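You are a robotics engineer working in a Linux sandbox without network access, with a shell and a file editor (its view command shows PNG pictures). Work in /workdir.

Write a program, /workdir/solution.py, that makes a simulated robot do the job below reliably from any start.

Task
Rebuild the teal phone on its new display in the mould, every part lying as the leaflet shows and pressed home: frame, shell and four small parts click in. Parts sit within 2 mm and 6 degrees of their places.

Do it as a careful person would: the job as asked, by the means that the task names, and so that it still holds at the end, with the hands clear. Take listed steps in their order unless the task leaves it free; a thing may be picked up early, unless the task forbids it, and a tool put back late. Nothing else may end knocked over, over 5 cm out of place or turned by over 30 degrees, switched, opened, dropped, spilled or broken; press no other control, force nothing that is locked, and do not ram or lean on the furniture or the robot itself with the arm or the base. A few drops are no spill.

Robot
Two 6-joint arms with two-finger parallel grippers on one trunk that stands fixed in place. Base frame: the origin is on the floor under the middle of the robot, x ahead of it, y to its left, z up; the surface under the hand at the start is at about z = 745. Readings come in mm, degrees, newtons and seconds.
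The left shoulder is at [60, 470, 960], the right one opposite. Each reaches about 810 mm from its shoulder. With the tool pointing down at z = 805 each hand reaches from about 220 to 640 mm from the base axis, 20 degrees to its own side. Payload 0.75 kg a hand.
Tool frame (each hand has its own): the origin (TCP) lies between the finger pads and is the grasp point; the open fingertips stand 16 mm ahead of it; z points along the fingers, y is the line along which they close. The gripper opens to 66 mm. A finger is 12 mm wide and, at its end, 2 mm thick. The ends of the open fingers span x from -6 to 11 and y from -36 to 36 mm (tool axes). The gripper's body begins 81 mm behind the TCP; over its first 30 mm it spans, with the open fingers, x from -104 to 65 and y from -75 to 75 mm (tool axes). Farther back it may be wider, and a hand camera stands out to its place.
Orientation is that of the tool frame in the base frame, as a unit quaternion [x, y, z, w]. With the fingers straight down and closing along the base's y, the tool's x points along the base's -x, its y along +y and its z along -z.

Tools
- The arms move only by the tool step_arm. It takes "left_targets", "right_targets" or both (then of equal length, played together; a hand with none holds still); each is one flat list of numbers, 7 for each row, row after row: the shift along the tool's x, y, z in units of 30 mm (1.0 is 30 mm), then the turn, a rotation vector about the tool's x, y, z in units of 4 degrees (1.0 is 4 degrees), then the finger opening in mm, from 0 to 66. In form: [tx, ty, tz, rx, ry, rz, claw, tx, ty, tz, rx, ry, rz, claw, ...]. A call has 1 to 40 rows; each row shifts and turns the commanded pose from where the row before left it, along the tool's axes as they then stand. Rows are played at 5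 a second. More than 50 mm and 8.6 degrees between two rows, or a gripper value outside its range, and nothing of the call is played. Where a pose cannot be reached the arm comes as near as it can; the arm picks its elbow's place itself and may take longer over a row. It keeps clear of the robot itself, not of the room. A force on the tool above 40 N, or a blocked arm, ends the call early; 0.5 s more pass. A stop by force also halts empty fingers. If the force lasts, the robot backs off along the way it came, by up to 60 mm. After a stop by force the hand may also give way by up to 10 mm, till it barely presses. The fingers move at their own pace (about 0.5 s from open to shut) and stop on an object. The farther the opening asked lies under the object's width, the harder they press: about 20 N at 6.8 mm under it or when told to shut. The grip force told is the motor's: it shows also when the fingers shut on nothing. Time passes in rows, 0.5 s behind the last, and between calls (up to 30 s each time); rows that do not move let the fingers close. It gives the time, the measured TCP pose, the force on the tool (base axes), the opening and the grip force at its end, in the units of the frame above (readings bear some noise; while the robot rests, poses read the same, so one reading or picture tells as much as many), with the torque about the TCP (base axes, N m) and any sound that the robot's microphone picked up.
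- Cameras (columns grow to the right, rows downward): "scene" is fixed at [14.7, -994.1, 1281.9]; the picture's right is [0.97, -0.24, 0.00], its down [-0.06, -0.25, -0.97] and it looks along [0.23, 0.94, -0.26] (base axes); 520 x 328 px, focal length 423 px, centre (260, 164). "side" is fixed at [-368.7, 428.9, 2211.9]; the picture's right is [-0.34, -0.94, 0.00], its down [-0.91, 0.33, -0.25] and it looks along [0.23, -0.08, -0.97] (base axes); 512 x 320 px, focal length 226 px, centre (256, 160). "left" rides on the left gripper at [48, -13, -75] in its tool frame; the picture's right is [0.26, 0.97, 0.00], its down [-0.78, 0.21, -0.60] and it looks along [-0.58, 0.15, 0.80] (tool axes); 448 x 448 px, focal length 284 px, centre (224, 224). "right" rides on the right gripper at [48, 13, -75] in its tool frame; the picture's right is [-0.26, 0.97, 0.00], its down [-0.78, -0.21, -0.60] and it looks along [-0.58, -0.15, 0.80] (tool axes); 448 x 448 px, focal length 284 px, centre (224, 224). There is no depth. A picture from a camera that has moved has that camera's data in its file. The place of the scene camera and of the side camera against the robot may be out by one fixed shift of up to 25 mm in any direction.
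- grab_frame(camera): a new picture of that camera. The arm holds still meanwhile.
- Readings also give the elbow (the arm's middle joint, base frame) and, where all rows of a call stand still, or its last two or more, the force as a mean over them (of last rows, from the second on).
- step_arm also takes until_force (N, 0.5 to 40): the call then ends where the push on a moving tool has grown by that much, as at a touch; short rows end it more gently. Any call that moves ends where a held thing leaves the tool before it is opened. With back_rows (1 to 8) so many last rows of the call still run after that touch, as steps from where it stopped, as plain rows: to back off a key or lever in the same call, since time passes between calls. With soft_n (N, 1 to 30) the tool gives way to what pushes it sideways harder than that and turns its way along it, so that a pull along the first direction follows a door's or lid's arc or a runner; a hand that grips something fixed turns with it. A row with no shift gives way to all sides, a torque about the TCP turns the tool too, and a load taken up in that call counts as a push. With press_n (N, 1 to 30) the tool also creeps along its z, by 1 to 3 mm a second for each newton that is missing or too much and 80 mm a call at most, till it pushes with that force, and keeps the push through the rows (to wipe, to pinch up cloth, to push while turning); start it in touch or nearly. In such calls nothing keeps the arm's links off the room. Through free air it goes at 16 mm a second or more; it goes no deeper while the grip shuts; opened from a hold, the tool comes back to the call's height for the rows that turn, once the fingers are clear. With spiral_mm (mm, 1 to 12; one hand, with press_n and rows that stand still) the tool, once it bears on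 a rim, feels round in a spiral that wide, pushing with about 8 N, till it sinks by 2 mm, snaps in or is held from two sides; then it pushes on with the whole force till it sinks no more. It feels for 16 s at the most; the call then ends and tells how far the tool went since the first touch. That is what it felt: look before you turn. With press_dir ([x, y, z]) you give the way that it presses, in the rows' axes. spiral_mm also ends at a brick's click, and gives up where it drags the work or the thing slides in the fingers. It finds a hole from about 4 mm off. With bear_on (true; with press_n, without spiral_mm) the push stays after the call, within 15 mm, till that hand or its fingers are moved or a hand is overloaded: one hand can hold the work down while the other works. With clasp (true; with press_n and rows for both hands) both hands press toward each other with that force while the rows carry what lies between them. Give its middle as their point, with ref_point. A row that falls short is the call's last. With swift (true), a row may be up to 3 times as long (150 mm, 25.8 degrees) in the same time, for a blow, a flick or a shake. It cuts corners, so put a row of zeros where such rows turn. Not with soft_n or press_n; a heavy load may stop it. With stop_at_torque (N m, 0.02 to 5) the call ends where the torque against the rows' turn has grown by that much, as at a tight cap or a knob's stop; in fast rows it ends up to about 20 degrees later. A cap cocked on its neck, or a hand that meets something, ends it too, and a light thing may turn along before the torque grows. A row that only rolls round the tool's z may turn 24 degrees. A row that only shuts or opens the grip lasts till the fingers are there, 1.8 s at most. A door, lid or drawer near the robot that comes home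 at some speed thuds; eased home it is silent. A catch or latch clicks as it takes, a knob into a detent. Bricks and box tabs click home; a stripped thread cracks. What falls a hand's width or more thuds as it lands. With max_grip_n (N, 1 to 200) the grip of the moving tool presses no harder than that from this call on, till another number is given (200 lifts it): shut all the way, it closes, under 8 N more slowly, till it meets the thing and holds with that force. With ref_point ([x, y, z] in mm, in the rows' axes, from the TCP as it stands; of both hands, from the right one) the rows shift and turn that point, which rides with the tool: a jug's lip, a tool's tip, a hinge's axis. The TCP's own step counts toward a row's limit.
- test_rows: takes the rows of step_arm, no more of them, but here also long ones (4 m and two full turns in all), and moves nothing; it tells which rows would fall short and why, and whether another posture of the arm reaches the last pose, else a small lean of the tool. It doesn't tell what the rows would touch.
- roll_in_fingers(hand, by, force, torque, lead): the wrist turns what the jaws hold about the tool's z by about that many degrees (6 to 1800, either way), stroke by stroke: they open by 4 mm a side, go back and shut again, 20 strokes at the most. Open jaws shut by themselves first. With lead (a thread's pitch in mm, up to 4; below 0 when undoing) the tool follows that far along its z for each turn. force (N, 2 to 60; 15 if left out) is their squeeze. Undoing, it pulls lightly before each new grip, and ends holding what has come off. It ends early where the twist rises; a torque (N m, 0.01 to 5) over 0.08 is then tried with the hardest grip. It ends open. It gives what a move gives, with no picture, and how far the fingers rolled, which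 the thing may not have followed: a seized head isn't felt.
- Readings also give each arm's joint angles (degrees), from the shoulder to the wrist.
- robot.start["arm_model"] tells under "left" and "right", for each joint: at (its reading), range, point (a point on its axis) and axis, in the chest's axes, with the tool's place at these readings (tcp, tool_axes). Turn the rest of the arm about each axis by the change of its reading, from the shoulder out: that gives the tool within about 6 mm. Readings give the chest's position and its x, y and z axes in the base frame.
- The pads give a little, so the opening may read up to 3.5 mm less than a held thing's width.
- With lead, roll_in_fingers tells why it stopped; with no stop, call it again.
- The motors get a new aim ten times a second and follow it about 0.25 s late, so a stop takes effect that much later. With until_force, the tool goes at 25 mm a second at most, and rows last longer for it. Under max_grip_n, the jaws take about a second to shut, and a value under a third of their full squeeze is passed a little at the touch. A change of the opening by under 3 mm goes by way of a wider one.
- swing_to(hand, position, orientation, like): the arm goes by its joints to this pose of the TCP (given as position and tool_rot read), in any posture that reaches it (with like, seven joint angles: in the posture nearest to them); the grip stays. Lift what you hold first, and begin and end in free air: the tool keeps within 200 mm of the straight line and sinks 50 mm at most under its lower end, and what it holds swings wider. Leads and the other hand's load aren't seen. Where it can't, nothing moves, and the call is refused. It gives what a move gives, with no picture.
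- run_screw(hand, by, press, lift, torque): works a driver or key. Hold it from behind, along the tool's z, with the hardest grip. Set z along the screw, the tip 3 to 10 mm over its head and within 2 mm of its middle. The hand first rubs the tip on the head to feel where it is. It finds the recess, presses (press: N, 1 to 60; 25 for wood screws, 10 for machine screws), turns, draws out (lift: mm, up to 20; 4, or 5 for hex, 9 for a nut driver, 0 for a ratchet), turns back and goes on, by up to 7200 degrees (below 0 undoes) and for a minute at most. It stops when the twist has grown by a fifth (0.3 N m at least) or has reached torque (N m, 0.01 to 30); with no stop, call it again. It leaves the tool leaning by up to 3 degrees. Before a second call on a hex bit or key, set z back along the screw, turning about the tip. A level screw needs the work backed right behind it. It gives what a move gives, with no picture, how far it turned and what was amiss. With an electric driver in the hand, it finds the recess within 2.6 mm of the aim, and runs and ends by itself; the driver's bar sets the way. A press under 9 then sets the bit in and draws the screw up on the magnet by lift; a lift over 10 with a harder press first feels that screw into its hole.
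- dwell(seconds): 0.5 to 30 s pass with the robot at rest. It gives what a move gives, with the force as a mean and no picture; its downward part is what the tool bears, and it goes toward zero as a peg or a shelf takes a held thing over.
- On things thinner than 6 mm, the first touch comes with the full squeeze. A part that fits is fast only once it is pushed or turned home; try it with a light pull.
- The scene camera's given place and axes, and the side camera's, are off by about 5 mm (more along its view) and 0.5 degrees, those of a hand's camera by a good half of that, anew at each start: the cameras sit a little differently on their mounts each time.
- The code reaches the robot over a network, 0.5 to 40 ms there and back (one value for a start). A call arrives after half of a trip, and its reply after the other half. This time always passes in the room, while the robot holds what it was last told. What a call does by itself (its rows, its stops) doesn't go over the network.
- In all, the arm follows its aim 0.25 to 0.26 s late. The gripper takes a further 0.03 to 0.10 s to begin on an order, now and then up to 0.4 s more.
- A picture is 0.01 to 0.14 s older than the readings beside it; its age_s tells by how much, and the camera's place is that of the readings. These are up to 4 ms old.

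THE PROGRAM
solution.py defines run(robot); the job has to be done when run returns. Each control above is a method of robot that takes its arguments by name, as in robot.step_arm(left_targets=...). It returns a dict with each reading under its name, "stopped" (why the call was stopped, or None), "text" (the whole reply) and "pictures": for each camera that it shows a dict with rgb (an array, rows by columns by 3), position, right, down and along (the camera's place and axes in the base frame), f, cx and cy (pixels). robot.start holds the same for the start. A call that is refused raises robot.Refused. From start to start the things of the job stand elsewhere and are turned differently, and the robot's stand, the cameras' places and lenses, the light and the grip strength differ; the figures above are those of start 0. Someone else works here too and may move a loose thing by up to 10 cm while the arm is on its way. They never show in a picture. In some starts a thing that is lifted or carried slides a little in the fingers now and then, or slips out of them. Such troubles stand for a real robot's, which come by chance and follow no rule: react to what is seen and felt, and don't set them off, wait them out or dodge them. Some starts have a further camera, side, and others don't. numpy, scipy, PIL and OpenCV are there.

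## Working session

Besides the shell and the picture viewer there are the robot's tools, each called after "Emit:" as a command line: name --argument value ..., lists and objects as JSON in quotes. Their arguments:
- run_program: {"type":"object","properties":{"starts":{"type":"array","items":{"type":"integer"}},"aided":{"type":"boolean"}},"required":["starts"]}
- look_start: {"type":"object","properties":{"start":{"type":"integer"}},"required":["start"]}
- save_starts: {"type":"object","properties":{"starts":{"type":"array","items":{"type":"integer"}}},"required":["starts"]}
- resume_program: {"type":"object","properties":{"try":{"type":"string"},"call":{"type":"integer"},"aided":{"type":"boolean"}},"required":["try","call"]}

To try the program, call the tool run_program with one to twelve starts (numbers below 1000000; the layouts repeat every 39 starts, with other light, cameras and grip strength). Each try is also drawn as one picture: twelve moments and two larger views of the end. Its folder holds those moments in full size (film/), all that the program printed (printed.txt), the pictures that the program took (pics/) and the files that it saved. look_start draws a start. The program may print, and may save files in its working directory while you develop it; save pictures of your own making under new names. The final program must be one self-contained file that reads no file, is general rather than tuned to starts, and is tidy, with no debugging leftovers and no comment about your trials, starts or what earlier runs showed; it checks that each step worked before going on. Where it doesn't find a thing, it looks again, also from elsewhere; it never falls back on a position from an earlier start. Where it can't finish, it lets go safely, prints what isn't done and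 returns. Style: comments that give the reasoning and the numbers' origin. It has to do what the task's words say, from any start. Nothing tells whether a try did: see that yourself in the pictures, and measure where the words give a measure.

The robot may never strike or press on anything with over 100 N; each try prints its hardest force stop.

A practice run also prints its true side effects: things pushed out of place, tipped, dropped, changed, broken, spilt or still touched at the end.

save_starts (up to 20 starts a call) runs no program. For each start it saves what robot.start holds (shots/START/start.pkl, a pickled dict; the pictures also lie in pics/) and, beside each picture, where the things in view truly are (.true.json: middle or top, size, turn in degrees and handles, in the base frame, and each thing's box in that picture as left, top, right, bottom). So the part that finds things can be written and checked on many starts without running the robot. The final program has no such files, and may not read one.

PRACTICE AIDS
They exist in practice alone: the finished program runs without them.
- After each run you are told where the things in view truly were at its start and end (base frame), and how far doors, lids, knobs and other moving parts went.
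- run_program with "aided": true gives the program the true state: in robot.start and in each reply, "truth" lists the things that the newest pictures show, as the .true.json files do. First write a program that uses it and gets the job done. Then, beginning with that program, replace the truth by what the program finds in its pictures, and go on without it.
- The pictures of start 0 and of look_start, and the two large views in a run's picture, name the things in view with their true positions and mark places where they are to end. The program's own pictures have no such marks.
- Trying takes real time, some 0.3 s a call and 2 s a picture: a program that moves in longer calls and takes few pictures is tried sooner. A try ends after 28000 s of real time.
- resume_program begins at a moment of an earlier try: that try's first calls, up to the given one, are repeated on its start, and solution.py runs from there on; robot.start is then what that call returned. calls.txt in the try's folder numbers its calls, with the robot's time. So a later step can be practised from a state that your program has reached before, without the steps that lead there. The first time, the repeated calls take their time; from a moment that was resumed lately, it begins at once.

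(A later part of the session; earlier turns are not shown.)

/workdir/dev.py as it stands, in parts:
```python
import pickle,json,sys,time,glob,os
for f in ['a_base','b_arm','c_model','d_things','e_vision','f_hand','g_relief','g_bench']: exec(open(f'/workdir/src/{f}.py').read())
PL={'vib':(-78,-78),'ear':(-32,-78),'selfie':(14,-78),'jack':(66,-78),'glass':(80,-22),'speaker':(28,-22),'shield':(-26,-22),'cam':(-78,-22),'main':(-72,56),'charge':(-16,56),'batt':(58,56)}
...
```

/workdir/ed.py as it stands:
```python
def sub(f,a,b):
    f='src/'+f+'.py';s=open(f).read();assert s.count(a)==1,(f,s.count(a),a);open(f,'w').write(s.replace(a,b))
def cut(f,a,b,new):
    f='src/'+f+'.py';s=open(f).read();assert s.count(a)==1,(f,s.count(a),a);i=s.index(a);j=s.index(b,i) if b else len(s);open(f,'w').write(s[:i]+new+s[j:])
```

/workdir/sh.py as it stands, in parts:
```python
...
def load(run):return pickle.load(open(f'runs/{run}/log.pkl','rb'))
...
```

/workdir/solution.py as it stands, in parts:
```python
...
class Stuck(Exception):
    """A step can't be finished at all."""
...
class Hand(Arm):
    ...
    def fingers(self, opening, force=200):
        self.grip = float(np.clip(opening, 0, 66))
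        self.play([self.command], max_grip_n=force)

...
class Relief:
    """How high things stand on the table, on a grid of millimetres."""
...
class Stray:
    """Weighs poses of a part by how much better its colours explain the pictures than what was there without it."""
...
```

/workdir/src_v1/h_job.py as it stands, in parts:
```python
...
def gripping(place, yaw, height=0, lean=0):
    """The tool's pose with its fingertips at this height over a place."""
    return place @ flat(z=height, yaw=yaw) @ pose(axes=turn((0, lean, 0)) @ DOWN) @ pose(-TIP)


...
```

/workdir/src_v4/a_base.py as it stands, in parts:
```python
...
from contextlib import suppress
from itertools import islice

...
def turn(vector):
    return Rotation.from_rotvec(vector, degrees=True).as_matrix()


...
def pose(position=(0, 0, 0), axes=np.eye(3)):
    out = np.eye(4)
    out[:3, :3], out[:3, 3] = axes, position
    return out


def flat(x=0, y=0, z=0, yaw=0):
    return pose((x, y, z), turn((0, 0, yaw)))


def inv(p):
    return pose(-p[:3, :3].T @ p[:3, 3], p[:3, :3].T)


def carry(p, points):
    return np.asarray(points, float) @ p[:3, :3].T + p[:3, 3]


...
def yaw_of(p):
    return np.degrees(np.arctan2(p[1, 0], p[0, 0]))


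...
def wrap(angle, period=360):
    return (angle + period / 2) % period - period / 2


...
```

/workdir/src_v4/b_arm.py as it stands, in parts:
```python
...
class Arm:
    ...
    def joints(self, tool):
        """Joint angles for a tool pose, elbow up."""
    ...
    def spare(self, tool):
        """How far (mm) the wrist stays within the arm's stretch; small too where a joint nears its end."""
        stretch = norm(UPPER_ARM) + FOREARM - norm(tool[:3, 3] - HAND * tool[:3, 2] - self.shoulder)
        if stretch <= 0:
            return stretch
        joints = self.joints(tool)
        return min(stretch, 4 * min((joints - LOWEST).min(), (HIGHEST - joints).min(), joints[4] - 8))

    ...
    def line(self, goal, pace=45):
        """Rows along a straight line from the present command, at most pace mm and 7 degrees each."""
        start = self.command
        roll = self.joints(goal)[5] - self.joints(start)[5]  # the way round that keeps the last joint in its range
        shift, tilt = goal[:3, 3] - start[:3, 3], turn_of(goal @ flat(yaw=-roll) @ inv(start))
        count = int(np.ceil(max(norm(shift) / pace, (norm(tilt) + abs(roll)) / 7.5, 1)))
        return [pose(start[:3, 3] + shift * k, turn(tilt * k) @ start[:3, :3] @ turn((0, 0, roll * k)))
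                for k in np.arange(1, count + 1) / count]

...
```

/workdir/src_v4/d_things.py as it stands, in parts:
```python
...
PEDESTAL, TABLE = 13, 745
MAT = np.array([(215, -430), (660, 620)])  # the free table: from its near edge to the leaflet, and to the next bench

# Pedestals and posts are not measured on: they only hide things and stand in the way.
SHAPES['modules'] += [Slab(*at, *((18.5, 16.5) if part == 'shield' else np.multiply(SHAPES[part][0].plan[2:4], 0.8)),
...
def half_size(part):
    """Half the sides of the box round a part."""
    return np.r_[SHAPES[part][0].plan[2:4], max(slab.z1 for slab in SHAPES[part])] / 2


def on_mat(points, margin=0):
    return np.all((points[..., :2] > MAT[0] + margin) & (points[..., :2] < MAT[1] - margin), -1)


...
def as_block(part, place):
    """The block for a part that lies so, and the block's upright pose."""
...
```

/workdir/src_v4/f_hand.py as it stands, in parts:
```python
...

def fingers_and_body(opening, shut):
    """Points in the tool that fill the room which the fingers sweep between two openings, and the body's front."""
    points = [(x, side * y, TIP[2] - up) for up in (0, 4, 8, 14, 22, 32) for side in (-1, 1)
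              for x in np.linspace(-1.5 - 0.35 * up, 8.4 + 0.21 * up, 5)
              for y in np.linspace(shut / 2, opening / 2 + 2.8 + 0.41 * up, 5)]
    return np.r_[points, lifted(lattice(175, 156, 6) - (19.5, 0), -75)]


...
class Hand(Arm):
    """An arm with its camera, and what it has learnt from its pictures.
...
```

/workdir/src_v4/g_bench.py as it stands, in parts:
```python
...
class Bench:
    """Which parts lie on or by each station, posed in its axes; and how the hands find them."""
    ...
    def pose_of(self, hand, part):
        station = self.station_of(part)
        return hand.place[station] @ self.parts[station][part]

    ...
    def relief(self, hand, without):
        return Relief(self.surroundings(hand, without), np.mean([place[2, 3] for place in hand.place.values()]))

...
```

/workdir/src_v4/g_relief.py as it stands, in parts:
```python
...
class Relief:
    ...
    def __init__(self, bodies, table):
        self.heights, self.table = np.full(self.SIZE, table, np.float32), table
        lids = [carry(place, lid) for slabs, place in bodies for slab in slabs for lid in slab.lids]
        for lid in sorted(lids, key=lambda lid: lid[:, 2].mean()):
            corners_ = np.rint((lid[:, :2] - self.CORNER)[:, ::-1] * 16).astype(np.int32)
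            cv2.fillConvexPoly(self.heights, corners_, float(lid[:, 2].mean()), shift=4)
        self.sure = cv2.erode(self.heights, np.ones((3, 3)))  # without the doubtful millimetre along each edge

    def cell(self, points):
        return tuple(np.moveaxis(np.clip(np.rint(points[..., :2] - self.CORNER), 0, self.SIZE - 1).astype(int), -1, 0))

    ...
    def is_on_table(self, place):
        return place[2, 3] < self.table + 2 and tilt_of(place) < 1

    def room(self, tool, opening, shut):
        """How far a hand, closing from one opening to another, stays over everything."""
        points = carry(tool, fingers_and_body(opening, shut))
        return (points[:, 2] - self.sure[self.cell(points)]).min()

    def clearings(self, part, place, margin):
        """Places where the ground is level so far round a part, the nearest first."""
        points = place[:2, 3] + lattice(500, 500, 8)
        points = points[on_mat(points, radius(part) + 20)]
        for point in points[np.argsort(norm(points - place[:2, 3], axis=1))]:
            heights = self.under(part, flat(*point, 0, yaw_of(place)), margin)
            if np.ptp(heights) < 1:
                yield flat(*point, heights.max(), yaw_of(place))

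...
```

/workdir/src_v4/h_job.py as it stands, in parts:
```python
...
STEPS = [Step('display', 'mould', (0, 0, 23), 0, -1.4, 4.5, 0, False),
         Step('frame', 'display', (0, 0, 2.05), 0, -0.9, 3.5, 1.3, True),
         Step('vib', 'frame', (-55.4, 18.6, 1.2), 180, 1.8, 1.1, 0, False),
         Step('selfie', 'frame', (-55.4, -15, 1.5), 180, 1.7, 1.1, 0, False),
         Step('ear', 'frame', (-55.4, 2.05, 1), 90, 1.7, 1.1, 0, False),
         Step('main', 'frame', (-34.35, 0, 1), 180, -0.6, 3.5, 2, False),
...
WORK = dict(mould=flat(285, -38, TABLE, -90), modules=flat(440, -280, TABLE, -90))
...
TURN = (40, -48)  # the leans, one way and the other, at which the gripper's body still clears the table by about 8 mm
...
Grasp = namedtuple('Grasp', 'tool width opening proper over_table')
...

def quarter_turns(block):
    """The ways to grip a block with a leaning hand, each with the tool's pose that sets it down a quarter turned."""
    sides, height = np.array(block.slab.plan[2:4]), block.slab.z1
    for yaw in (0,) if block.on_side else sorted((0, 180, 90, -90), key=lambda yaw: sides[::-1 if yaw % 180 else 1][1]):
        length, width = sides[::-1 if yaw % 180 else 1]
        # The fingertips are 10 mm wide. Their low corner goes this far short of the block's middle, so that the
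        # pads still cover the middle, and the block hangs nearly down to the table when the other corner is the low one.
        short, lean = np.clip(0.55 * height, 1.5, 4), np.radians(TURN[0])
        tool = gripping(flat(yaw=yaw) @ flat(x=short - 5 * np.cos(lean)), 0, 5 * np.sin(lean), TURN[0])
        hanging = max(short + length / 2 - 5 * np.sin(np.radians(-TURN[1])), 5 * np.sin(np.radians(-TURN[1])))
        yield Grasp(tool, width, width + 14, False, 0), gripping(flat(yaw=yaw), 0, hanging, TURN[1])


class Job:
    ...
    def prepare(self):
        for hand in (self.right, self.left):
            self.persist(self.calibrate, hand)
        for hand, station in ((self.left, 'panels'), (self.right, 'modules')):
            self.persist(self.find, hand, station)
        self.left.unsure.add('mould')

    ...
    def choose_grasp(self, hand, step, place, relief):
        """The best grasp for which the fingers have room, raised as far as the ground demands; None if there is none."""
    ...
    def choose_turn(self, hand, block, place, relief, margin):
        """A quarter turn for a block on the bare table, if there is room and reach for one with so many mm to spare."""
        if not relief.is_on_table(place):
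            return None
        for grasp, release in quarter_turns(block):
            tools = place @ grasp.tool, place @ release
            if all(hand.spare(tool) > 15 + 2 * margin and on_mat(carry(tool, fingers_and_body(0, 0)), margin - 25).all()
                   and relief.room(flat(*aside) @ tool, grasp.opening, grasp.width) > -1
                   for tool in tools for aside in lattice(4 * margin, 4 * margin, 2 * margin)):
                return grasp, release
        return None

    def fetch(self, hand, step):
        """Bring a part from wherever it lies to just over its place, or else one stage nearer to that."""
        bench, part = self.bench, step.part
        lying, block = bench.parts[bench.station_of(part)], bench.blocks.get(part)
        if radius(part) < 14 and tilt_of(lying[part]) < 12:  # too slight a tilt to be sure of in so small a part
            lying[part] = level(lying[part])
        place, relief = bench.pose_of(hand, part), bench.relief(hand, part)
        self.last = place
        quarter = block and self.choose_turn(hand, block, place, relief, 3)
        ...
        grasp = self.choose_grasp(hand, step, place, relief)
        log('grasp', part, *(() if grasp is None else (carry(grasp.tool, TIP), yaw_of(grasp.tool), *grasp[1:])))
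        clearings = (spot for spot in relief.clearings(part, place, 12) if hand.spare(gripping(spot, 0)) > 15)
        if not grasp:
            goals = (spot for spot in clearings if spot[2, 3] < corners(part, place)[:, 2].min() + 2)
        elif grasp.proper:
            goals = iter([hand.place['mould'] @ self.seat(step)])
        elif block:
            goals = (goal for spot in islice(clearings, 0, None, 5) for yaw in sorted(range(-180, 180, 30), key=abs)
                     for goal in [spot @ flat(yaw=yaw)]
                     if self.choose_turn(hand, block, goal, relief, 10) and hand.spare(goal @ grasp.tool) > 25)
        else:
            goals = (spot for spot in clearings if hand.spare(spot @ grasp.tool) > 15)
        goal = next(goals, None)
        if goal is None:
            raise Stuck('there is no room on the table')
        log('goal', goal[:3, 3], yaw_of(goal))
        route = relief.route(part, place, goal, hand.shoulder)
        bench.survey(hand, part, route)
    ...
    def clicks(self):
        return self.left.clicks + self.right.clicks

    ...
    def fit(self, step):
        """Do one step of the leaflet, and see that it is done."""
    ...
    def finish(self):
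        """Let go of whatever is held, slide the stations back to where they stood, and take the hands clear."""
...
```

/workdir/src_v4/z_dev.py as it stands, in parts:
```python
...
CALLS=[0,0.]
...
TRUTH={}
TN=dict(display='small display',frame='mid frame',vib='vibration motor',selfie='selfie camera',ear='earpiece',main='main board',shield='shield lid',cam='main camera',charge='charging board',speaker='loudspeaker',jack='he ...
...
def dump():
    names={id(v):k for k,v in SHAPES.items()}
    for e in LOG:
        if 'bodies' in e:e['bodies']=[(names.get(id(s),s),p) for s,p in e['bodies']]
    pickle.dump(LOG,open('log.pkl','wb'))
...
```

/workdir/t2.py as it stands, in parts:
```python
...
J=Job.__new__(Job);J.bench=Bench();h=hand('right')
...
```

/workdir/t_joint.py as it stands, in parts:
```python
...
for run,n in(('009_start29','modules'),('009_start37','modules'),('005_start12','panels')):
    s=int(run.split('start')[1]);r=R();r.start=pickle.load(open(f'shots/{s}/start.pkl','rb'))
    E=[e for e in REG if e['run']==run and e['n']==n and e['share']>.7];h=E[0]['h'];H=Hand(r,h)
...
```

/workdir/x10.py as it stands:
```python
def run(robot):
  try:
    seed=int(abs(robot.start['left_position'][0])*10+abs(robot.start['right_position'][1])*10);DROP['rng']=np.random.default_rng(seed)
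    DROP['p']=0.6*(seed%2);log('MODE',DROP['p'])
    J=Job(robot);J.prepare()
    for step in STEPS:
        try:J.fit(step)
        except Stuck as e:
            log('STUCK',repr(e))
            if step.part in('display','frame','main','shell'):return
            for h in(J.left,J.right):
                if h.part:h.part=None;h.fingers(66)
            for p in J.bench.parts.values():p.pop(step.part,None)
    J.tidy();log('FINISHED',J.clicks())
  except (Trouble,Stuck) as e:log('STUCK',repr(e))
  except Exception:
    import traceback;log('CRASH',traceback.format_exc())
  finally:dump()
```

```bash
cd /workdir; cat > t3.py <<'E'
exec(open('t2.py').read().split('for part,p in')[0])
part='ear';rel=J.bench.relief(h,part);H=half_size(part)
block,place=as_block(part,flat()@pose((0,0,H[1]),turn((90,0,0))))
grasp,release=next(quarter_turns(block))
for yaw in (-120,-90,-60,-30,0,30,60,90,120,150,180,-150):
  print('yaw',yaw)
  for y in range(-380,-140,40):
    row=''
    for x in range(250,330,20):
        p=flat(x,y,745,yaw);tools=p@grasp.tool,p@release
        P=[carry(t,fingers_and_body(0,0)) for t in tools]
        row+=f'| sp {min(h.spare(t) for t in tools):4.0f} room {min(rel.room(t,grasp.opening,grasp.width) for t in tools):3.0f} x {min(q[:,0].min() for q in P):3.0f} y {min(q[:,1].min() for q in P):4.0f}'
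    print(y,row)
E
time python3 t3.py; python3 - <<'E'
import json
T=json.load(open('/workdir/start0/pics/000_scene.true.json')) if __import__('os').path.exists('/workdir/start0/pics/000_scene.true.json') else None
print(T)
E
```

```text
yaw -120
-380 | sp   15 room   0 x 115 y -539| sp   21 room   0 x 135 y -539| sp   27 room   0 x 155 y -539| sp   34 room   0 x 175 y -539
-340 | sp   10 room   0 x 115 y -499| sp   16 room   0 x 135 y -499| sp   22 room   0 x 155 y -499| sp   29 room   0 x 175 y -499
-300 | sp    5 room   0 x 115 y -459| sp   11 room   0 x 135 y -459| sp   17 room   0 x 155 y -459| sp   23 room   0 x 175 y -459
-260 | sp   -1 room   0 x 115 y -419| sp    5 room   0 x 135 y -419| sp   11 room   0 x 155 y -419| sp   18 room   0 x 175 y -419
-220 | sp   -7 room  -9 x 115 y -379| sp   -1 room  -8 x 135 y -379| sp    6 room  -9 x 155 y -379| sp   12 room  -7 x 175 y -379
-180 | sp  -13 room  -9 x 115 y -339| sp   -7 room  -7 x 135 y -339| sp   -1 room  -7 x 155 y -339| sp    6 room  -7 x 175 y -339
yaw -90
-380 | sp   31 room   0 x 175 y -521| sp   39 room   0 x 195 y -521| sp   48 room   0 x 215 y -521| sp   56 room   0 x 235 y -521
-340 | sp   36 room   0 x 175 y -481| sp   43 room   0 x 195 y -481| sp   51 room   0 x 215 y -481| sp   59 room   0 x 235 y -481
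-300 | sp   39 room   0 x 175 y -441| sp   46 room   0 x 195 y -441| sp   54 room   0 x 215 y -441| sp   62 room   0 x 235 y -441
-260 | sp   41 room   0 x 175 y -401| sp   48 room   0 x 195 y -401| sp   56 room   0 x 215 y -401| sp   64 room   0 x 235 y -401
-220 | sp   43 room   0 x 175 y -361| sp   51 room  -0 x 195 y -361| sp   58 room  -0 x 215 y -361| sp   66 room  -5 x 235 y -361
-180 | sp   45 room  -7 x 175 y -321| sp   53 room  -7 x 195 y -321| sp   61 room  -7 x 215 y -321| sp   61 room  -7 x 235 y -321
yaw -60
-380 | sp   21 room   0 x 131 y -539| sp   29 room   0 x 151 y -539| sp   38 room   0 x 171 y -539| sp   47 room   0 x 191 y -539
-340 | sp   38 room   0 x 131 y -499| sp   46 room   0 x 151 y -499| sp   54 room   0 x 171 y -499| sp   62 room   0 x 191 y -499
-300 | sp   52 room   0 x 131 y -459| sp   60 room   0 x 151 y -459| sp   67 room   0 x 171 y -459| sp   75 room   0 x 191 y -459
-260 | sp   64 room  -9 x 131 y -419| sp   72 room  -0 x 151 y -419| sp   79 room  -0 x 171 y -419| sp   87 room -12 x 191 y -419
-220 | sp   75 room  -7 x 131 y -379| sp   83 room  -7 x 151 y -379| sp   90 room -13 x 171 y -379| sp   98 room -13 x 191 y -379
-180 | sp   86 room  -7 x 131 y -339| sp   93 room -12 x 151 y -339| sp   95 room  -8 x 171 y -339| sp   91 room  -9 x 191 y -339
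yaw -30
-380 | sp   -1 room   0 x 118 y -515| sp   -9 room   0 x 138 y -515| sp  -18 room   0 x 158 y -515| sp  -12 room   0 x 178 y -515
-340 | sp   -1 room  -0 x 118 y -475| sp    5 room -12 x 138 y -475| sp   12 room  -0 x 158 y -475| sp   20 room  -0 x 178 y -475
-300 | sp   30 room  -0 x 118 y -435| sp   35 room -13 x 138 y -435| sp   42 room -12 x 158 y -435| sp   49 room  -0 x 178 y -435
-260 | sp   56 room -13 x 118 y -395| sp   61 room  -3 x 138 y -395| sp   67 room -13 x 158 y -395| sp   74 room -12 x 178 y -395
-220 | sp   78 room  -8 x 118 y -355| sp   84 room -13 x 138 y -355| sp   90 room -11 x 158 y -355| sp   97 room -13 x 178 y -355
-180 | sp   98 room  -1 x 118 y -315| sp  104 room -13 x 138 y -315| sp  110 room -12 x 158 y -315| sp  114 room -12 x 178 y -315
yaw 0
-380 | sp   35 room  -0 x 141 y -455| sp   40 room  -0 x 161 y -455| sp   48 room  -6 x 181 y -455| sp   29 room  -0 x 201 y -455
-340 | sp   47 room  -0 x 141 y -415| sp   36 room  -0 x 161 y -415| sp   23 room  -6 x 181 y -415| sp   11 room  -0 x 201 y -415
-300 | sp    3 room  -0 x 141 y -375| sp   -3 room -12 x 161 y -375| sp  -10 room  -8 x 181 y -375| sp  -18 room  -0 x 201 y -375
-260 | sp   -3 room  -0 x 141 y -335| sp    1 room -12 x 161 y -335| sp    6 room  -8 x 181 y -335| sp   12 room  -0 x 201 y -335
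-220 | sp   34 room  -0 x 141 y -295| sp   37 room -12 x 161 y -295| sp   40 room  -8 x 181 y -295| sp   45 room  -0 x 201 y -295
-180 | sp   67 room  -0 x 141 y -255| sp   70 room -12 x 161 y -255| sp   74 room  -8 x 181 y -255| sp   78 room  -0 x 201 y -255
yaw 30
-380 | sp   11 room -12 x 118 y -499| sp   22 room -12 x 138 y -499| sp   23 room -13 x 158 y -499| sp   15 room  -9 x 178 y -499
-340 | sp   12 room  -9 x 118 y -459| sp  -10 room -13 x 138 y -459| sp  -18 room -11 x 158 y -459| sp  -13 room -12 x 178 y -459
-300 | sp   27 room  -0 x 118 y -419| sp    9 room -11 x 138 y -419| sp   -4 room -12 x 158 y -419| sp  -12 room -12 x 178 y -419
-260 | sp   14 room -12 x 118 y -379| sp    3 room -12 x 138 y -379| sp   -6 room -13 x 158 y -379| sp  -13 room  -0 x 178 y -379
-220 | sp   -9 room -10 x 118 y -339| sp  -14 room -12 x 138 y -339| sp  -20 room  -0 x 158 y -339| sp  -15 room  -0 x 178 y -339
-180 | sp   -3 room -10 x 118 y -299| sp   -1 room   0 x 138 y -299| sp    2 room   0 x 158 y -299| sp    5 room   0 x 178 y -299
yaw 60
-380 | sp   51 room  -4 x 131 y -512| sp   42 room  -0 x 151 y -512| sp   19 room  -9 x 171 y -512| sp   -2 room  -9 x 191 y -512
-340 | sp   45 room  -5 x 131 y -472| sp   42 room  -0 x 151 y -472| sp   22 room -12 x 171 y -472| sp    2 room -11 x 191 y -472
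-300 | sp   38 room  -0 x 131 y -432| sp   25 room  -5 x 151 y -432| sp   11 room  -0 x 171 y -432| sp   -4 room -13 x 191 y -432
-260 | sp    8 room -24 x 131 y -392| sp    3 room -22 x 151 y -392| sp   -4 room -24 x 171 y -392| sp  -14 room -10 x 191 y -392
-220 | sp  -11 room -22 x 131 y -352| sp  -13 room -24 x 151 y -352| sp  -17 room -22 x 171 y -352| sp  -15 room -18 x 191 y -352
-180 | sp  -19 room -22 x 131 y -312| sp  -19 room -23 x 151 y -312| sp  -15 room -22 x 171 y -312| sp   -8 room -18 x 191 y -312
yaw 90
-380 | sp  -14 room   0 x 175 y -489| sp    3 room  -0 x 195 y -489| sp   19 room  -1 x 215 y -489| sp   35 room  -1 x 235 y -489
-340 | sp  -17 room   0 x 175 y -449| sp   -4 room  -0 x 195 y -449| sp   15 room  -0 x 215 y -449| sp   31 room  -9 x 235 y -449
-300 | sp  -15 room   0 x 175 y -409| sp   -5 room   0 x 195 y -409| sp   14 room   0 x 215 y -409| sp   32 room   0 x 235 y -409
-260 | sp  -18 room -10 x 175 y -369| sp    1 room -10 x 195 y -369| sp   19 room -10 x 215 y -369| sp   37 room -10 x 235 y -369
-220 | sp   -5 room -22 x 175 y -329| sp   12 room -22 x 195 y -329| sp   28 room -22 x 215 y -329| sp   45 room -22 x 235 y -329
-180 | sp   11 room -22 x 175 y -289| sp   26 room -22 x 195 y -289| sp   41 room -22 x 215 y -289| sp   58 room -22 x 235 y -289
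yaw 120
-380 | sp   28 room   0 x 115 y -512| sp   39 room   0 x 135 y -512| sp   48 room   0 x 155 y -512| sp   58 room   0 x 175 y -512
-340 | sp   32 room   0 x 115 y -472| sp   44 room   0 x 135 y -472| sp   54 room   0 x 155 y -472| sp   64 room   0 x 175 y -472
-300 | sp   39 room   0 x 115 y -432| sp   51 room   0 x 135 y -432| sp   62 room   0 x 155 y -432| sp   73 room   0 x 175 y -432
-260 | sp   49 room -10 x 115 y -392| sp   61 room -23 x 135 y -392| sp   73 room -24 x 155 y -392| sp   84 room -24 x 175 y -392
-220 | sp   62 room -10 x 115 y -352| sp   74 room -22 x 135 y -352| sp   86 room -22 x 155 y -352| sp   97 room -24 x 175 y -352
-180 | sp   78 room -10 x 115 y -312| sp   90 room -22 x 135 y -312| sp  101 room -22 x 155 y -312| sp  105 room -23 x 175 y -312
yaw 150
-380 | sp   28 room   0 x  91 y -499| sp   34 room   0 x 111 y -499| sp   39 room   0 x 131 y -499| sp   44 room   0 x 151 y -499
-340 | sp   39 room   0 x  91 y -459| sp   45 room   0 x 111 y -459| sp   50 room   0 x 131 y -459| sp   56 room   0 x 151 y -459
-300 | sp   52 room   0 x  91 y -419| sp   58 room   0 x 111 y -419| sp   63 room   0 x 131 y -419| sp   68 room   0 x 151 y -419
-260 | sp   66 room   0 x  91 y -379| sp   72 room   0 x 111 y -379| sp   77 room   0 x 131 y -379| sp   83 room   0 x 151 y -379
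-220 | sp   81 room   0 x  91 y -339| sp   87 room   0 x 111 y -339| sp   93 room   0 x 131 y -339| sp   98 room  -2 x 151 y -339
-180 | sp   99 room   0 x  91 y -299| sp  104 room   0 x 111 y -299| sp  108 room   0 x 131 y -299| sp  100 room  -2 x 151 y -299
yaw 180
-380 | sp    6 room   0 x 109 y -455| sp    7 room   0 x 129 y -455| sp    8 room   0 x 149 y -455| sp    9 room   0 x 169 y -455
-340 | sp   19 room   0 x 109 y -415| sp   20 room   0 x 129 y -415| sp   21 room   0 x 149 y -415| sp   22 room   0 x 169 y -415
-300 | sp   33 room   0 x 109 y -375| sp   34 room   0 x 129 y -375| sp   35 room   0 x 149 y -375| sp   36 room   0 x 169 y -375
-260 | sp   47 room   0 x 109 y -335| sp   48 room   0 x 129 y -335| sp   50 room   0 x 149 y -335| sp   51 room   0 x 169 y -335
-220 | sp   63 room   0 x 109 y -295| sp   64 room   0 x 129 y -295| sp   65 room   0 x 149 y -295| sp   66 room   0 x 169 y -295
-180 | sp   79 room   0 x 109 y -255| sp   80 room   0 x 129 y -255| sp   78 room   0 x 149 y -255| sp   69 room   0 x 169 y -255
yaw -150
-380 | sp  -15 room   0 x  91 y -515| sp  -12 room   0 x 111 y -515| sp   -8 room   0 x 131 y -515| sp   -5 room   0 x 151 y -515
-340 | sp  -15 room   0 x  91 y -475| sp  -18 room   0 x 111 y -475| sp  -19 room   0 x 131 y -475| sp  -16 room   0 x 151 y -475
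-300 | sp   -4 room   0 x  91 y -435| sp   -6 room   0 x 111 y -435| sp  -10 room   0 x 131 y -435| sp  -13 room   0 x 151 y -435
-260 | sp    8 room   0 x  91 y -395| sp    5 room   0 x 111 y -395| sp    2 room   0 x 131 y -395| sp   -1 room   0 x 151 y -395
-220 | sp   21 room  -7 x  91 y -355| sp   18 room   0 x 111 y -355| sp   15 room   0 x 131 y -355| sp   12 room   0 x 151 y -355
-180 | sp   34 room  -7 x  91 y -315| sp   31 room   0 x 111 y -315| sp   29 room   0 x 131 y -315| sp   26 room   0 x 151 y -315
None
real	0m4.885s
user	0m4.355s
sys	0m0.215s
```

View /workdir/start0/pics/000_scene.png

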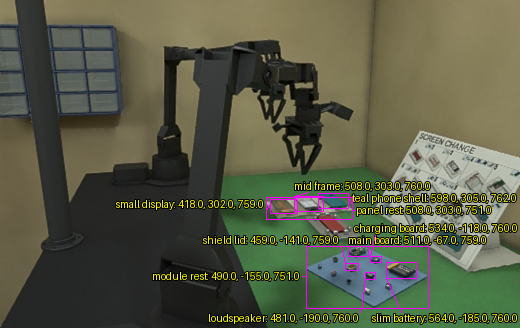

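```bash
cd /workdir; python3 - <<'E'
from ed import *
sub('h_job',"""            if all(hand.spare(tool) > 15 + 2 * margin and on_mat(carry(tool, fingers_and_body(0, 0)), margin - 25).all()
""","""            if all(hand.spare(tool) > 15 + 2 * margin and on_mat(carry(tool, fingers_and_body(0, 0)), margin - OVERHANG).all()
""")
sub('h_job',"""            goals = (goal for spot in islice(clearings, 0, None, 5) for yaw in sorted(range(-180, 180, 30), key=abs)
                     for goal in [spot @ flat(yaw=yaw)]
""","""            yaws = sorted(range(-180, 180, 15), key=lambda yaw: abs(wrap(yaw - yaw_of(place))))
            goals = (goal for spot in islice(clearings, 0, None, 3) if relief.is_on_table(spot)
                     for goal in (flat(*spot[:3, 3], yaw) for yaw in yaws)
""")
sub('d_things',"""MAT = np.array([(215, -430), (660, 620)])  # the free table: from its near edge to the leaflet, and to the next bench
""","""MAT = np.array([(215, -430), (660, 620)])  # the free table: from its near edge to the leaflet, and to the next bench
OVERHANG = np.array([42, 25])  # how far the gripper's body may stand out over that; the robot's platform begins at x = 165
""")
E
cat > t2.py <<'E'
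from dev import *
def log(*a):print(*a)
exec(open('src/h_job.py').read())
def hand(side):
    h=Hand.__new__(Hand);h.mirror=1 if side=='right' else -1;h.shoulder=np.array([60,-470*h.mirror,959.9]);h.place=dict(WORK);return h
J=Job.__new__(Job);J.bench=Bench();h=hand('right')
J.bench.parts['mould']=dict(display=flat(z=23),frame=flat(z=25))
for part,p in(('vib',flat(362,-114,745)),('ear',flat(400,-240,749.25,50)),('shield',flat(290,-170,745,10))):
  for off in (flat(),flat(-12,0,0,8),flat(0,12,0,-8)):
    h.place['modules']=flat(*off[:2,3])@WORK['modules']@flat(yaw=yaw_of(off))
    rel=J.bench.relief(h,part);H=half_size(part)
    for name,R_ in(('down',pose((0,0,2*H[2]),turn((180,0,0)))),('side',pose((0,0,H[1]),turn((90,0,0))))):
        block,place=as_block(part,p@R_);J.bench.blocks[part]=block;step=[s for s in STEPS if s.part==part][0]
        t=time.process_time();q=J.choose_turn(h,block,place,rel,3);grasp=J.choose_grasp(h,step,place,rel)
        if not grasp:print('nograsp');continue
        cl=(spot for spot in rel.clearings(part, place, 12) if h.spare(gripping(spot, 0)) > 15)
        yaws = sorted(range(-180, 180, 15), key=lambda yaw: abs(wrap(yaw - yaw_of(place))))
        g=next((goal for spot in islice(cl, 0, None, 3) if rel.is_on_table(spot) for goal in (flat(*spot[:3, 3], yaw) for yaw in yaws) if J.choose_turn(h, block, goal, rel, 10) and h.spare(goal @ grasp.tool) > 25),None)
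        if g is None:print(part,name,'NONE');continue
        gr,re=J.choose_turn(h,block,g,rel,3)
        print(part,name,place[:3,3],bool(q),'->',g[:3,3],round(yaw_of(g)),round(time.process_time()-t,1),h.joints(g@gr.tool).round(),h.joints(g@re).round(),gr.width)
E
time python3 t2.py
```

```text
vib down [ 362. -114.  745.] False -> [ 317.65 -166.42  745.  ] 0 23.3 [37. 51. 79. 23. 84. 28.] [ 72.  34. 126. -89.  45. 152.] 8.3
vib side [ 362.   -115.85  745.  ] False -> [ 317.65 -160.2   745.  ] 0 5.5 [38. 52. 77. 23. 85. 29.] [ 72.  34. 125. -88.  45. 151.] 8.3
vib down [ 362. -114.  745.] False -> [ 462.81 -134.16  745.  ] -45 44.1 [25. 61. 58. 38. 80. 57.] [ 57.  59.  66. -49.  75. 124.] 8.3
vib side [ 362.   -115.85  745.  ] False -> [ 333.77 -160.2   745.  ] -180 4.1 [ 67.  32. 123. -81.  37. -41.] [  36.   58.   67.   26.   96. -151.] 8.3
vib down [ 362. -114.  745.] False -> [ 325.71 -174.48  745.  ] 0 17.7 [36. 51. 79. 22. 85. 27.] [ 70.  33. 127. -91.  44. 153.] 8.3
vib side [ 362.   -115.85  745.  ] False -> [ 317.65 -160.2   745.  ] 0 4.1 [38. 52. 77. 23. 85. 29.] [ 72.  34. 125. -88.  45. 151.] 8.3
ear down [ 400.   -240.    749.25] False -> [ 307.26 -292.42  745.  ] 15 7.8 [ 56.  36. 114. -33.  64. -26.] [   5.   31.  133.   67.   53. -160.] 6.6
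ear side [ 401.3  -241.09  749.25] False -> [ 308.56 -237.06  745.  ] -90 0.6 [ 20.  27. 138.  92.  37.  23.] [ 58.  48.  90. -24.  86. 159.] 6.6
nograsp
ear side [ 401.3  -241.09  749.25] False -> [ 292.43 -253.19  745.  ] -90 2.8 [ 18.  26. 143.  94.  38.  18.] [ 58.  45.  97. -23.  83. 161.] 6.6
ear down [ 400.   -240.    749.25] False -> [ 315.32 -227.9   745.  ] 0 1.3 [ 22.  27. 136.  91.  37.  26.] [ 57.  49.  87. -24.  88. 158.] 6.6
ear side [ 401.3  -241.09  749.25] False -> [ 324.69 -196.74  745.  ] 0 0.9 [34. 49. 83. 21. 84. 25.] [ 69.  32. 132. -96.  44. 158.] 6.6Traceback (most recent call last):
  File "/workdir/t2.py", line 20, in <module>
    gr,re=J.choose_turn(h,block,g,rel,3)
    ^^^^^
TypeError: cannot unpack non-iterable NoneType object

real	2m6.474s
user	1m58.763s
sys	0m0.178s
```

```bash
cd /workdir; python3 - <<'E'
from ed import *
cut('h_job',"""        if not relief.is_on_table(place):
            return None
        for grasp, release in quarter_turns(block):""","""    def fetch(self, hand, step):""","""        for grasp, release in quarter_turns(block) * relief.is_on_table(place):
            if all(relief.is_free(tool, grasp.opening, margin) and hand.spare(tool) > 15 + 2 * margin
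                   for tool in (place @ grasp.tool, place @ release)):
                return grasp, release
        return None

""")
sub('h_job',"""def quarter_turns(block):
    \"\"\"The ways to grip a block with a leaning hand, each with the tool's pose that sets it down a quarter turned.\"\"\"
    sides, height = np.array(block.slab.plan[2:4]), block.slab.z1
""","""@cache
def quarter_turns(block):
    \"\"\"The ways to grip a block with a leaning hand, each with the tool's pose that sets it down a quarter turned.\"\"\"
    sides, height, ways = np.array(block.slab.plan[2:4]), block.slab.z1, []
""")
sub('h_job',"""        yield Grasp(tool, width, width + 14, False, 0), gripping(flat(yaw=yaw), 0, hanging, TURN[1])
""","""        ways.append((Grasp(tool, width, width + 14, False, 0), gripping(flat(yaw=yaw), 0, hanging, TURN[1])))
    return ways
""")
sub('h_job',"""        for grasp, release in quarter_turns(block) * relief.is_on_table(place):""","""        for grasp, release in quarter_turns(block) if relief.is_on_table(place) else ():""")
sub('f_hand',"def fingers_and_body(opening, shut):","@cache\ndef fingers_and_body(opening, shut):")
sub('a_base',"from itertools import islice","from functools import cache\nfrom itertools import islice")
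sub('g_relief',"""        self.sure = cv2.erode(self.heights, np.ones((3, 3)))  # without the doubtful millimetre along each edge
""","""        self.sure = cv2.erode(self.heights, np.ones((3, 3)))  # without the doubtful millimetre along each edge
        self.widened = cache(lambda margin: cv2.dilate(self.heights, np.ones((2 * margin + 1,) * 2)))
""")
sub('g_relief',"""    def clearings(self, part, place, margin):""","""    def is_free(self, tool, opening, margin):
        \"\"\"Whether a hand stays so far beside everything that stands higher than it.\"\"\"
        points = carry(tool, fingers_and_body(opening, 0))
        return np.all(on_mat(points, margin - OVERHANG) & (points[:, 2] + 1 > self.widened(margin)[self.cell(points)]))

    def clearings(self, part, place, margin):""")
E
time python3 t2.py
```

```text
vib down [ 362. -114.  745.] False -> [ 317.65 -166.42  745.  ] 0 2.1 [37. 51. 79. 23. 84. 28.] [ 72.  34. 126. -89.  45. 152.] 8.3
vib side [ 362.   -115.85  745.  ] False -> [ 317.65 -160.2   745.  ] 0 0.7 [38. 52. 77. 23. 85. 29.] [ 72.  34. 125. -88.  45. 151.] 8.3
vib down [ 362. -114.  745.] False -> [ 462.81 -134.16  745.  ] -45 4.4 [25. 61. 58. 38. 80. 57.] [ 57.  59.  66. -49.  75. 124.] 8.3
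vib side [ 362.   -115.85  745.  ] False -> [ 333.77 -160.2   745.  ] -180 0.6 [ 67.  32. 123. -81.  37. -41.] [  36.   58.   67.   26.   96. -151.] 8.3
vib down [ 362. -114.  745.] False -> [ 325.71 -174.48  745.  ] 0 1.9 [36. 51. 79. 22. 85. 27.] [ 70.  33. 127. -91.  44. 153.] 8.3
vib side [ 362.   -115.85  745.  ] False -> [ 317.65 -160.2   745.  ] 0 0.6 [38. 52. 77. 23. 85. 29.] [ 72.  34. 125. -88.  45. 151.] 8.3
ear down [ 400.   -240.    749.25] False -> [ 307.26 -292.42  745.  ] 15 0.8 [ 56.  36. 114. -33.  64. -26.] [   5.   31.  133.   67.   53. -160.] 6.6
ear side [ 401.3  -241.09  749.25] False -> [ 308.56 -237.06  745.  ] -90 0.3 [ 20.  27. 138.  92.  37.  23.] [ 58.  48.  90. -24.  86. 159.] 6.6
nograsp
ear side [ 401.3  -241.09  749.25] False -> [ 292.43 -253.19  745.  ] -90 0.6 [ 18.  26. 143.  94.  38.  18.] [ 58.  45.  97. -23.  83. 161.] 6.6
ear down [ 400.   -240.    749.25] False -> [ 315.32 -227.9   745.  ] 0 0.3 [ 22.  27. 136.  91.  37.  26.] [ 57.  49.  87. -24.  88. 158.] 6.6
ear side [ 401.3  -241.09  749.25] False -> [ 324.69 -196.74  745.  ] 0 0.3 [34. 49. 83. 21. 84. 25.] [ 69.  32. 132. -96.  44. 158.] 6.6
shield down [ 290. -170.  745.] False -> [ 310.16 -190.16  745.  ] 0 0.5 [36. 48. 86. 22. 81. 25.] [ 72.  31. 132. -92.  45. 157.] 25.2
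shield side [ 290.2  -171.16  745.  ] False -> [ 310.37 -175.19  745.  ] 0 0.2 [37. 49. 82. 23. 83. 27.] [ 73.  33. 128. -90.  45. 154.] 17.3
shield down [ 290. -170.  745.] False -> [ 269.84 -230.48  745.  ] 0 1.0 [ 26.  25. 145. 104.  37.  15.] [ 62.  45.  94. -20.  85. 162.] 17.3
shield side [ 290.2  -171.16  745.  ] False -> [ 294.24 -167.12  745.  ] 0 0.1 [39. 48. 85. 24. 81. 28.] [ 76.  33. 128. -86.  46. 154.] 17.3
shield down [ 290. -170.  745.] False -> [ 294.03 -230.48  745.  ] 0 1.2 [ 23.  26. 141.  97.  36.  21.] [ 60.  46.  91. -22.  87. 160.] 17.3
shield side [ 290.2  -171.16  745.  ] False -> [ 318.43 -167.12  745.  ] 0 0.2 [37. 51. 79. 23. 85. 28.] [ 72.  34. 126. -89.  45. 152.] 17.3
real	0m17.294s
user	0m16.849s
sys	0m0.255s
```

```bash
cd /workdir; python3 - <<'E'
from ed import *
sub('b_arm',"""        roll = self.joints(goal)[5] - self.joints(start)[5]  # the way round that keeps the last joint in its range
""","""        change, wrist = inv(start) @ goal, self.joints(goal)[5] - self.joints(start)[5]
        roll = np.degrees(np.arctan2(change[1, 0] - change[0, 1], change[0, 0] + change[1, 1]))
        roll = wrist + wrap(roll - wrist)  # the way round that keeps the last joint in its range
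""")
import pickle
for s in (1,4,8,9,10,12,26,29,31):
    st=pickle.load(open(f'shots/{s}/start.pkl','rb'));print(s,int(abs(st['left_position'][0])*10+abs(st['right_position'][1])*10),st['left_position'],st['right_position'])
E
cat ed.py lg.sh; ls runs | tail -15; ls runs/030_start26; cat runs/030_start26/printed.txt | tail -5; ls shots
```

```text
1 3846 [345.2, 234.8, 1003.8] [350.4, -39.4, 1008.3]
4 5298 [450.3, 285.4, 983.8] [343.2, -79.5, 984.1]
8 4959 [427.7, 331.3, 1024.4] [345.4, -68.2, 996.9]
9 3940 [304.5, 179.9, 1074.1] [341.1, -89.5, 1027.4]
10 5053 [400.6, 326.5, 987.8] [336.5, -104.7, 1043.9]
12 11130 [444.7, 308.0, 1016.3] [364.2, -668.3, 1050.9]
26 4820 [456.8, 314.7, 1001.8] [351.8, -25.2, 999.6]
29 3834 [356.9, 268.4, 1031.7] [351.2, -26.5, 957.1]
31 9688 [300.6, 186.2, 1078.2] [363.8, -668.2, 1029.2]
def sub(f,a,b):
    f='src/'+f+'.py';s=open(f).read();assert s.count(a)==1,(f,s.count(a),a);open(f,'w').write(s.replace(a,b))
def cut(f,a,b,new):
    f='src/'+f+'.py';s=open(f).read();assert s.count(a)==1,(f,s.count(a),a);i=s.index(a);j=s.index(b,i) if b else len(s);open(f,'w').write(s[:i]+new+s[j:])
#!/bin/sh
# lg.sh RUN pattern
grep -E "$2" runs/$1/log.txt | sed -E 's/^([0-9]+) [0-9]+s /\1 /; s/(\.[0-9])[0-9]/\1/g; s/the right tool went since the first touch//; s/\] None/]/' | cut -c1-${3:-130}
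029_start12
029_start26
029_start29
029_start31
029_start42
030_start0
030_start12
030_start2
030_start26
030_start29
030_start3
030_start31
030_start5
030_start6
030_start7
calls.txt
film
film.png
log.pkl
log.txt
pics
printed.txt
solution.py
0
1
10
11
12
13
14
15
16
17
18
19
2
20
21
22
23
24
25
26
27
28
29
3
30
31
32
33
34
35
36
37
38
4
5
6
7
8
9
```

```bash
cd /workdir; cat > x11.py <<'E'
SAB=dict(on=None,pull=None,skip=0)
def FLIP(part):return pose((0,0,2*half_size(part)[2]),turn((180,0,0)))
_g2=Stray.guesses
def guesses2(self,centres,reach):
    G=_g2(self,centres,reach)
    if SAB['on']==self.part:
        t=TRUTH.get(TN[self.part],{}).get('tilt') or 0
        if t>140:SAB['on']=None;SAB['pull']=self.part;log('SABOTAGED')
        else:G=[(s,g@FLIP(self.part)) for s,g in G]
    return G
Stray.guesses=guesses2
_cg=Job.choose_grasp
def cg(self,hand,step,place,relief):
    if SAB['pull']==step.part and step.part not in self.bench.blocks and relief.is_on_table(place):
        SAB['pull']=None;SAB['skip']=25;log('PULLTEST');return None
    return _cg(self,hand,step,place,relief)
Job.choose_grasp=cg
_cl=Relief.clearings
def cl(self,*a):
    n,SAB['skip']=SAB['skip'],0
    return islice(_cl(self,*a),n,None)
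Relief.clearings=cl
def run(robot):
  try:
    seed=int(abs(robot.start['left_position'][0])*10+abs(robot.start['right_position'][1])*10)
    sab,extra={3846:(['vib','speaker'],[]),5298:(['selfie','jack'],[]),4959:(['ear','charge'],[]),3940:(['cam','shield'],['main']),5053:(['glass'],['shell'])}.get(seed,([],[]))
    import os;log('MODE',seed,sab,os.getcwd())
    J=Job(robot);J.prepare()
    for step in STEPS:
        part=step.part
        if sab and part not in sab+extra+['display','frame']:continue
        if part in sab:
            b=J.bench;b.blocks[part],place=as_block(part,b.pose_of(J.right,part)@FLIP(part));b.parts['modules'][part]=inv(J.right.place['modules'])@place;SAB['on']=part
        t0=CALLS[1]
        if sab:
            _f=Job.fetch
            def limited(self,hand,step):
                if CALLS[1]-t0>900:raise Stuck('test time')
                return _f(self,hand,step)
            Job.fetch=limited
        try:J.fit(step);log('DONE',part)
        except Stuck as e:
            log('STUCK',repr(e))
            if part in('display','frame','main','shell'):break
            for h in(J.left,J.right):
                if h.part:h.part=None;h.fingers(66)
            for p in J.bench.parts.values():p.pop(part,None)
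        if sab:Job.fetch=_f
    J.finish();log('FINISHED',J.clicks(),len(J.done))
  except (Trouble,Stuck) as e:log('STUCK',repr(e))
  except Exception:
    import traceback;log('CRASH',traceback.format_exc())
  finally:dump()
E
./mk.sh src/h_job.py src/z_dev.py x11.py; python3 -m pyflakes solution.py 2>&1 | head
```

```text
python3.13: No module named pyflakes
```

```bash
cd /workdir; cat > chk.py <<'E'
import ast,builtins,dis,sys,types,re
src=open('solution.py').read();code=compile(src,'s','exec');ns={};exec(code,ns)
def walk(c):
    for i in dis.get_instructions(c):
        if i.opname=='LOAD_GLOBAL' and i.argval not in ns and not hasattr(builtins,i.argval):print('undefined',i.argval,c.co_name)
    for k in c.co_consts:
        if isinstance(k,types.CodeType):walk(k)
walk(code)
tree=ast.parse(src);stored={n.attr for n in ast.walk(tree) if isinstance(n,ast.Attribute) and isinstance(n.ctx,ast.Store)}|{n.name for n in ast.walk(tree) if isinstance(n,ast.FunctionDef)}
for v in ns.values():stored|=set(getattr(v,'_fields',()))if isinstance(v,type) else set()
own=('self','hand','bench','view','relief','grasp','step','stray','block','job','fit','body','slab')
print('attrs',{n.attr for n in ast.walk(tree) if isinstance(n,ast.Attribute) and n.attr not in stored and ((isinstance(n.value,ast.Name) and n.value.id in own) or (isinstance(n.value,ast.Attribute) and n.value.attr in own+('left','right','busy')))})
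defs=[n.name for n in ast.walk(tree) if isinstance(n,(ast.FunctionDef,ast.ClassDef))]+[k for k in ns if k.isupper()]
print('unused',[d for d in defs if len(re.findall(r'\b'+d+r'\b',src))<2])
E
python3 chk.py
```

```text
attrs {'__dict__', '_replace', 'SIZE', 'CORNER'}
unused ['save', 'restore', 'run', 'HANDS']
```

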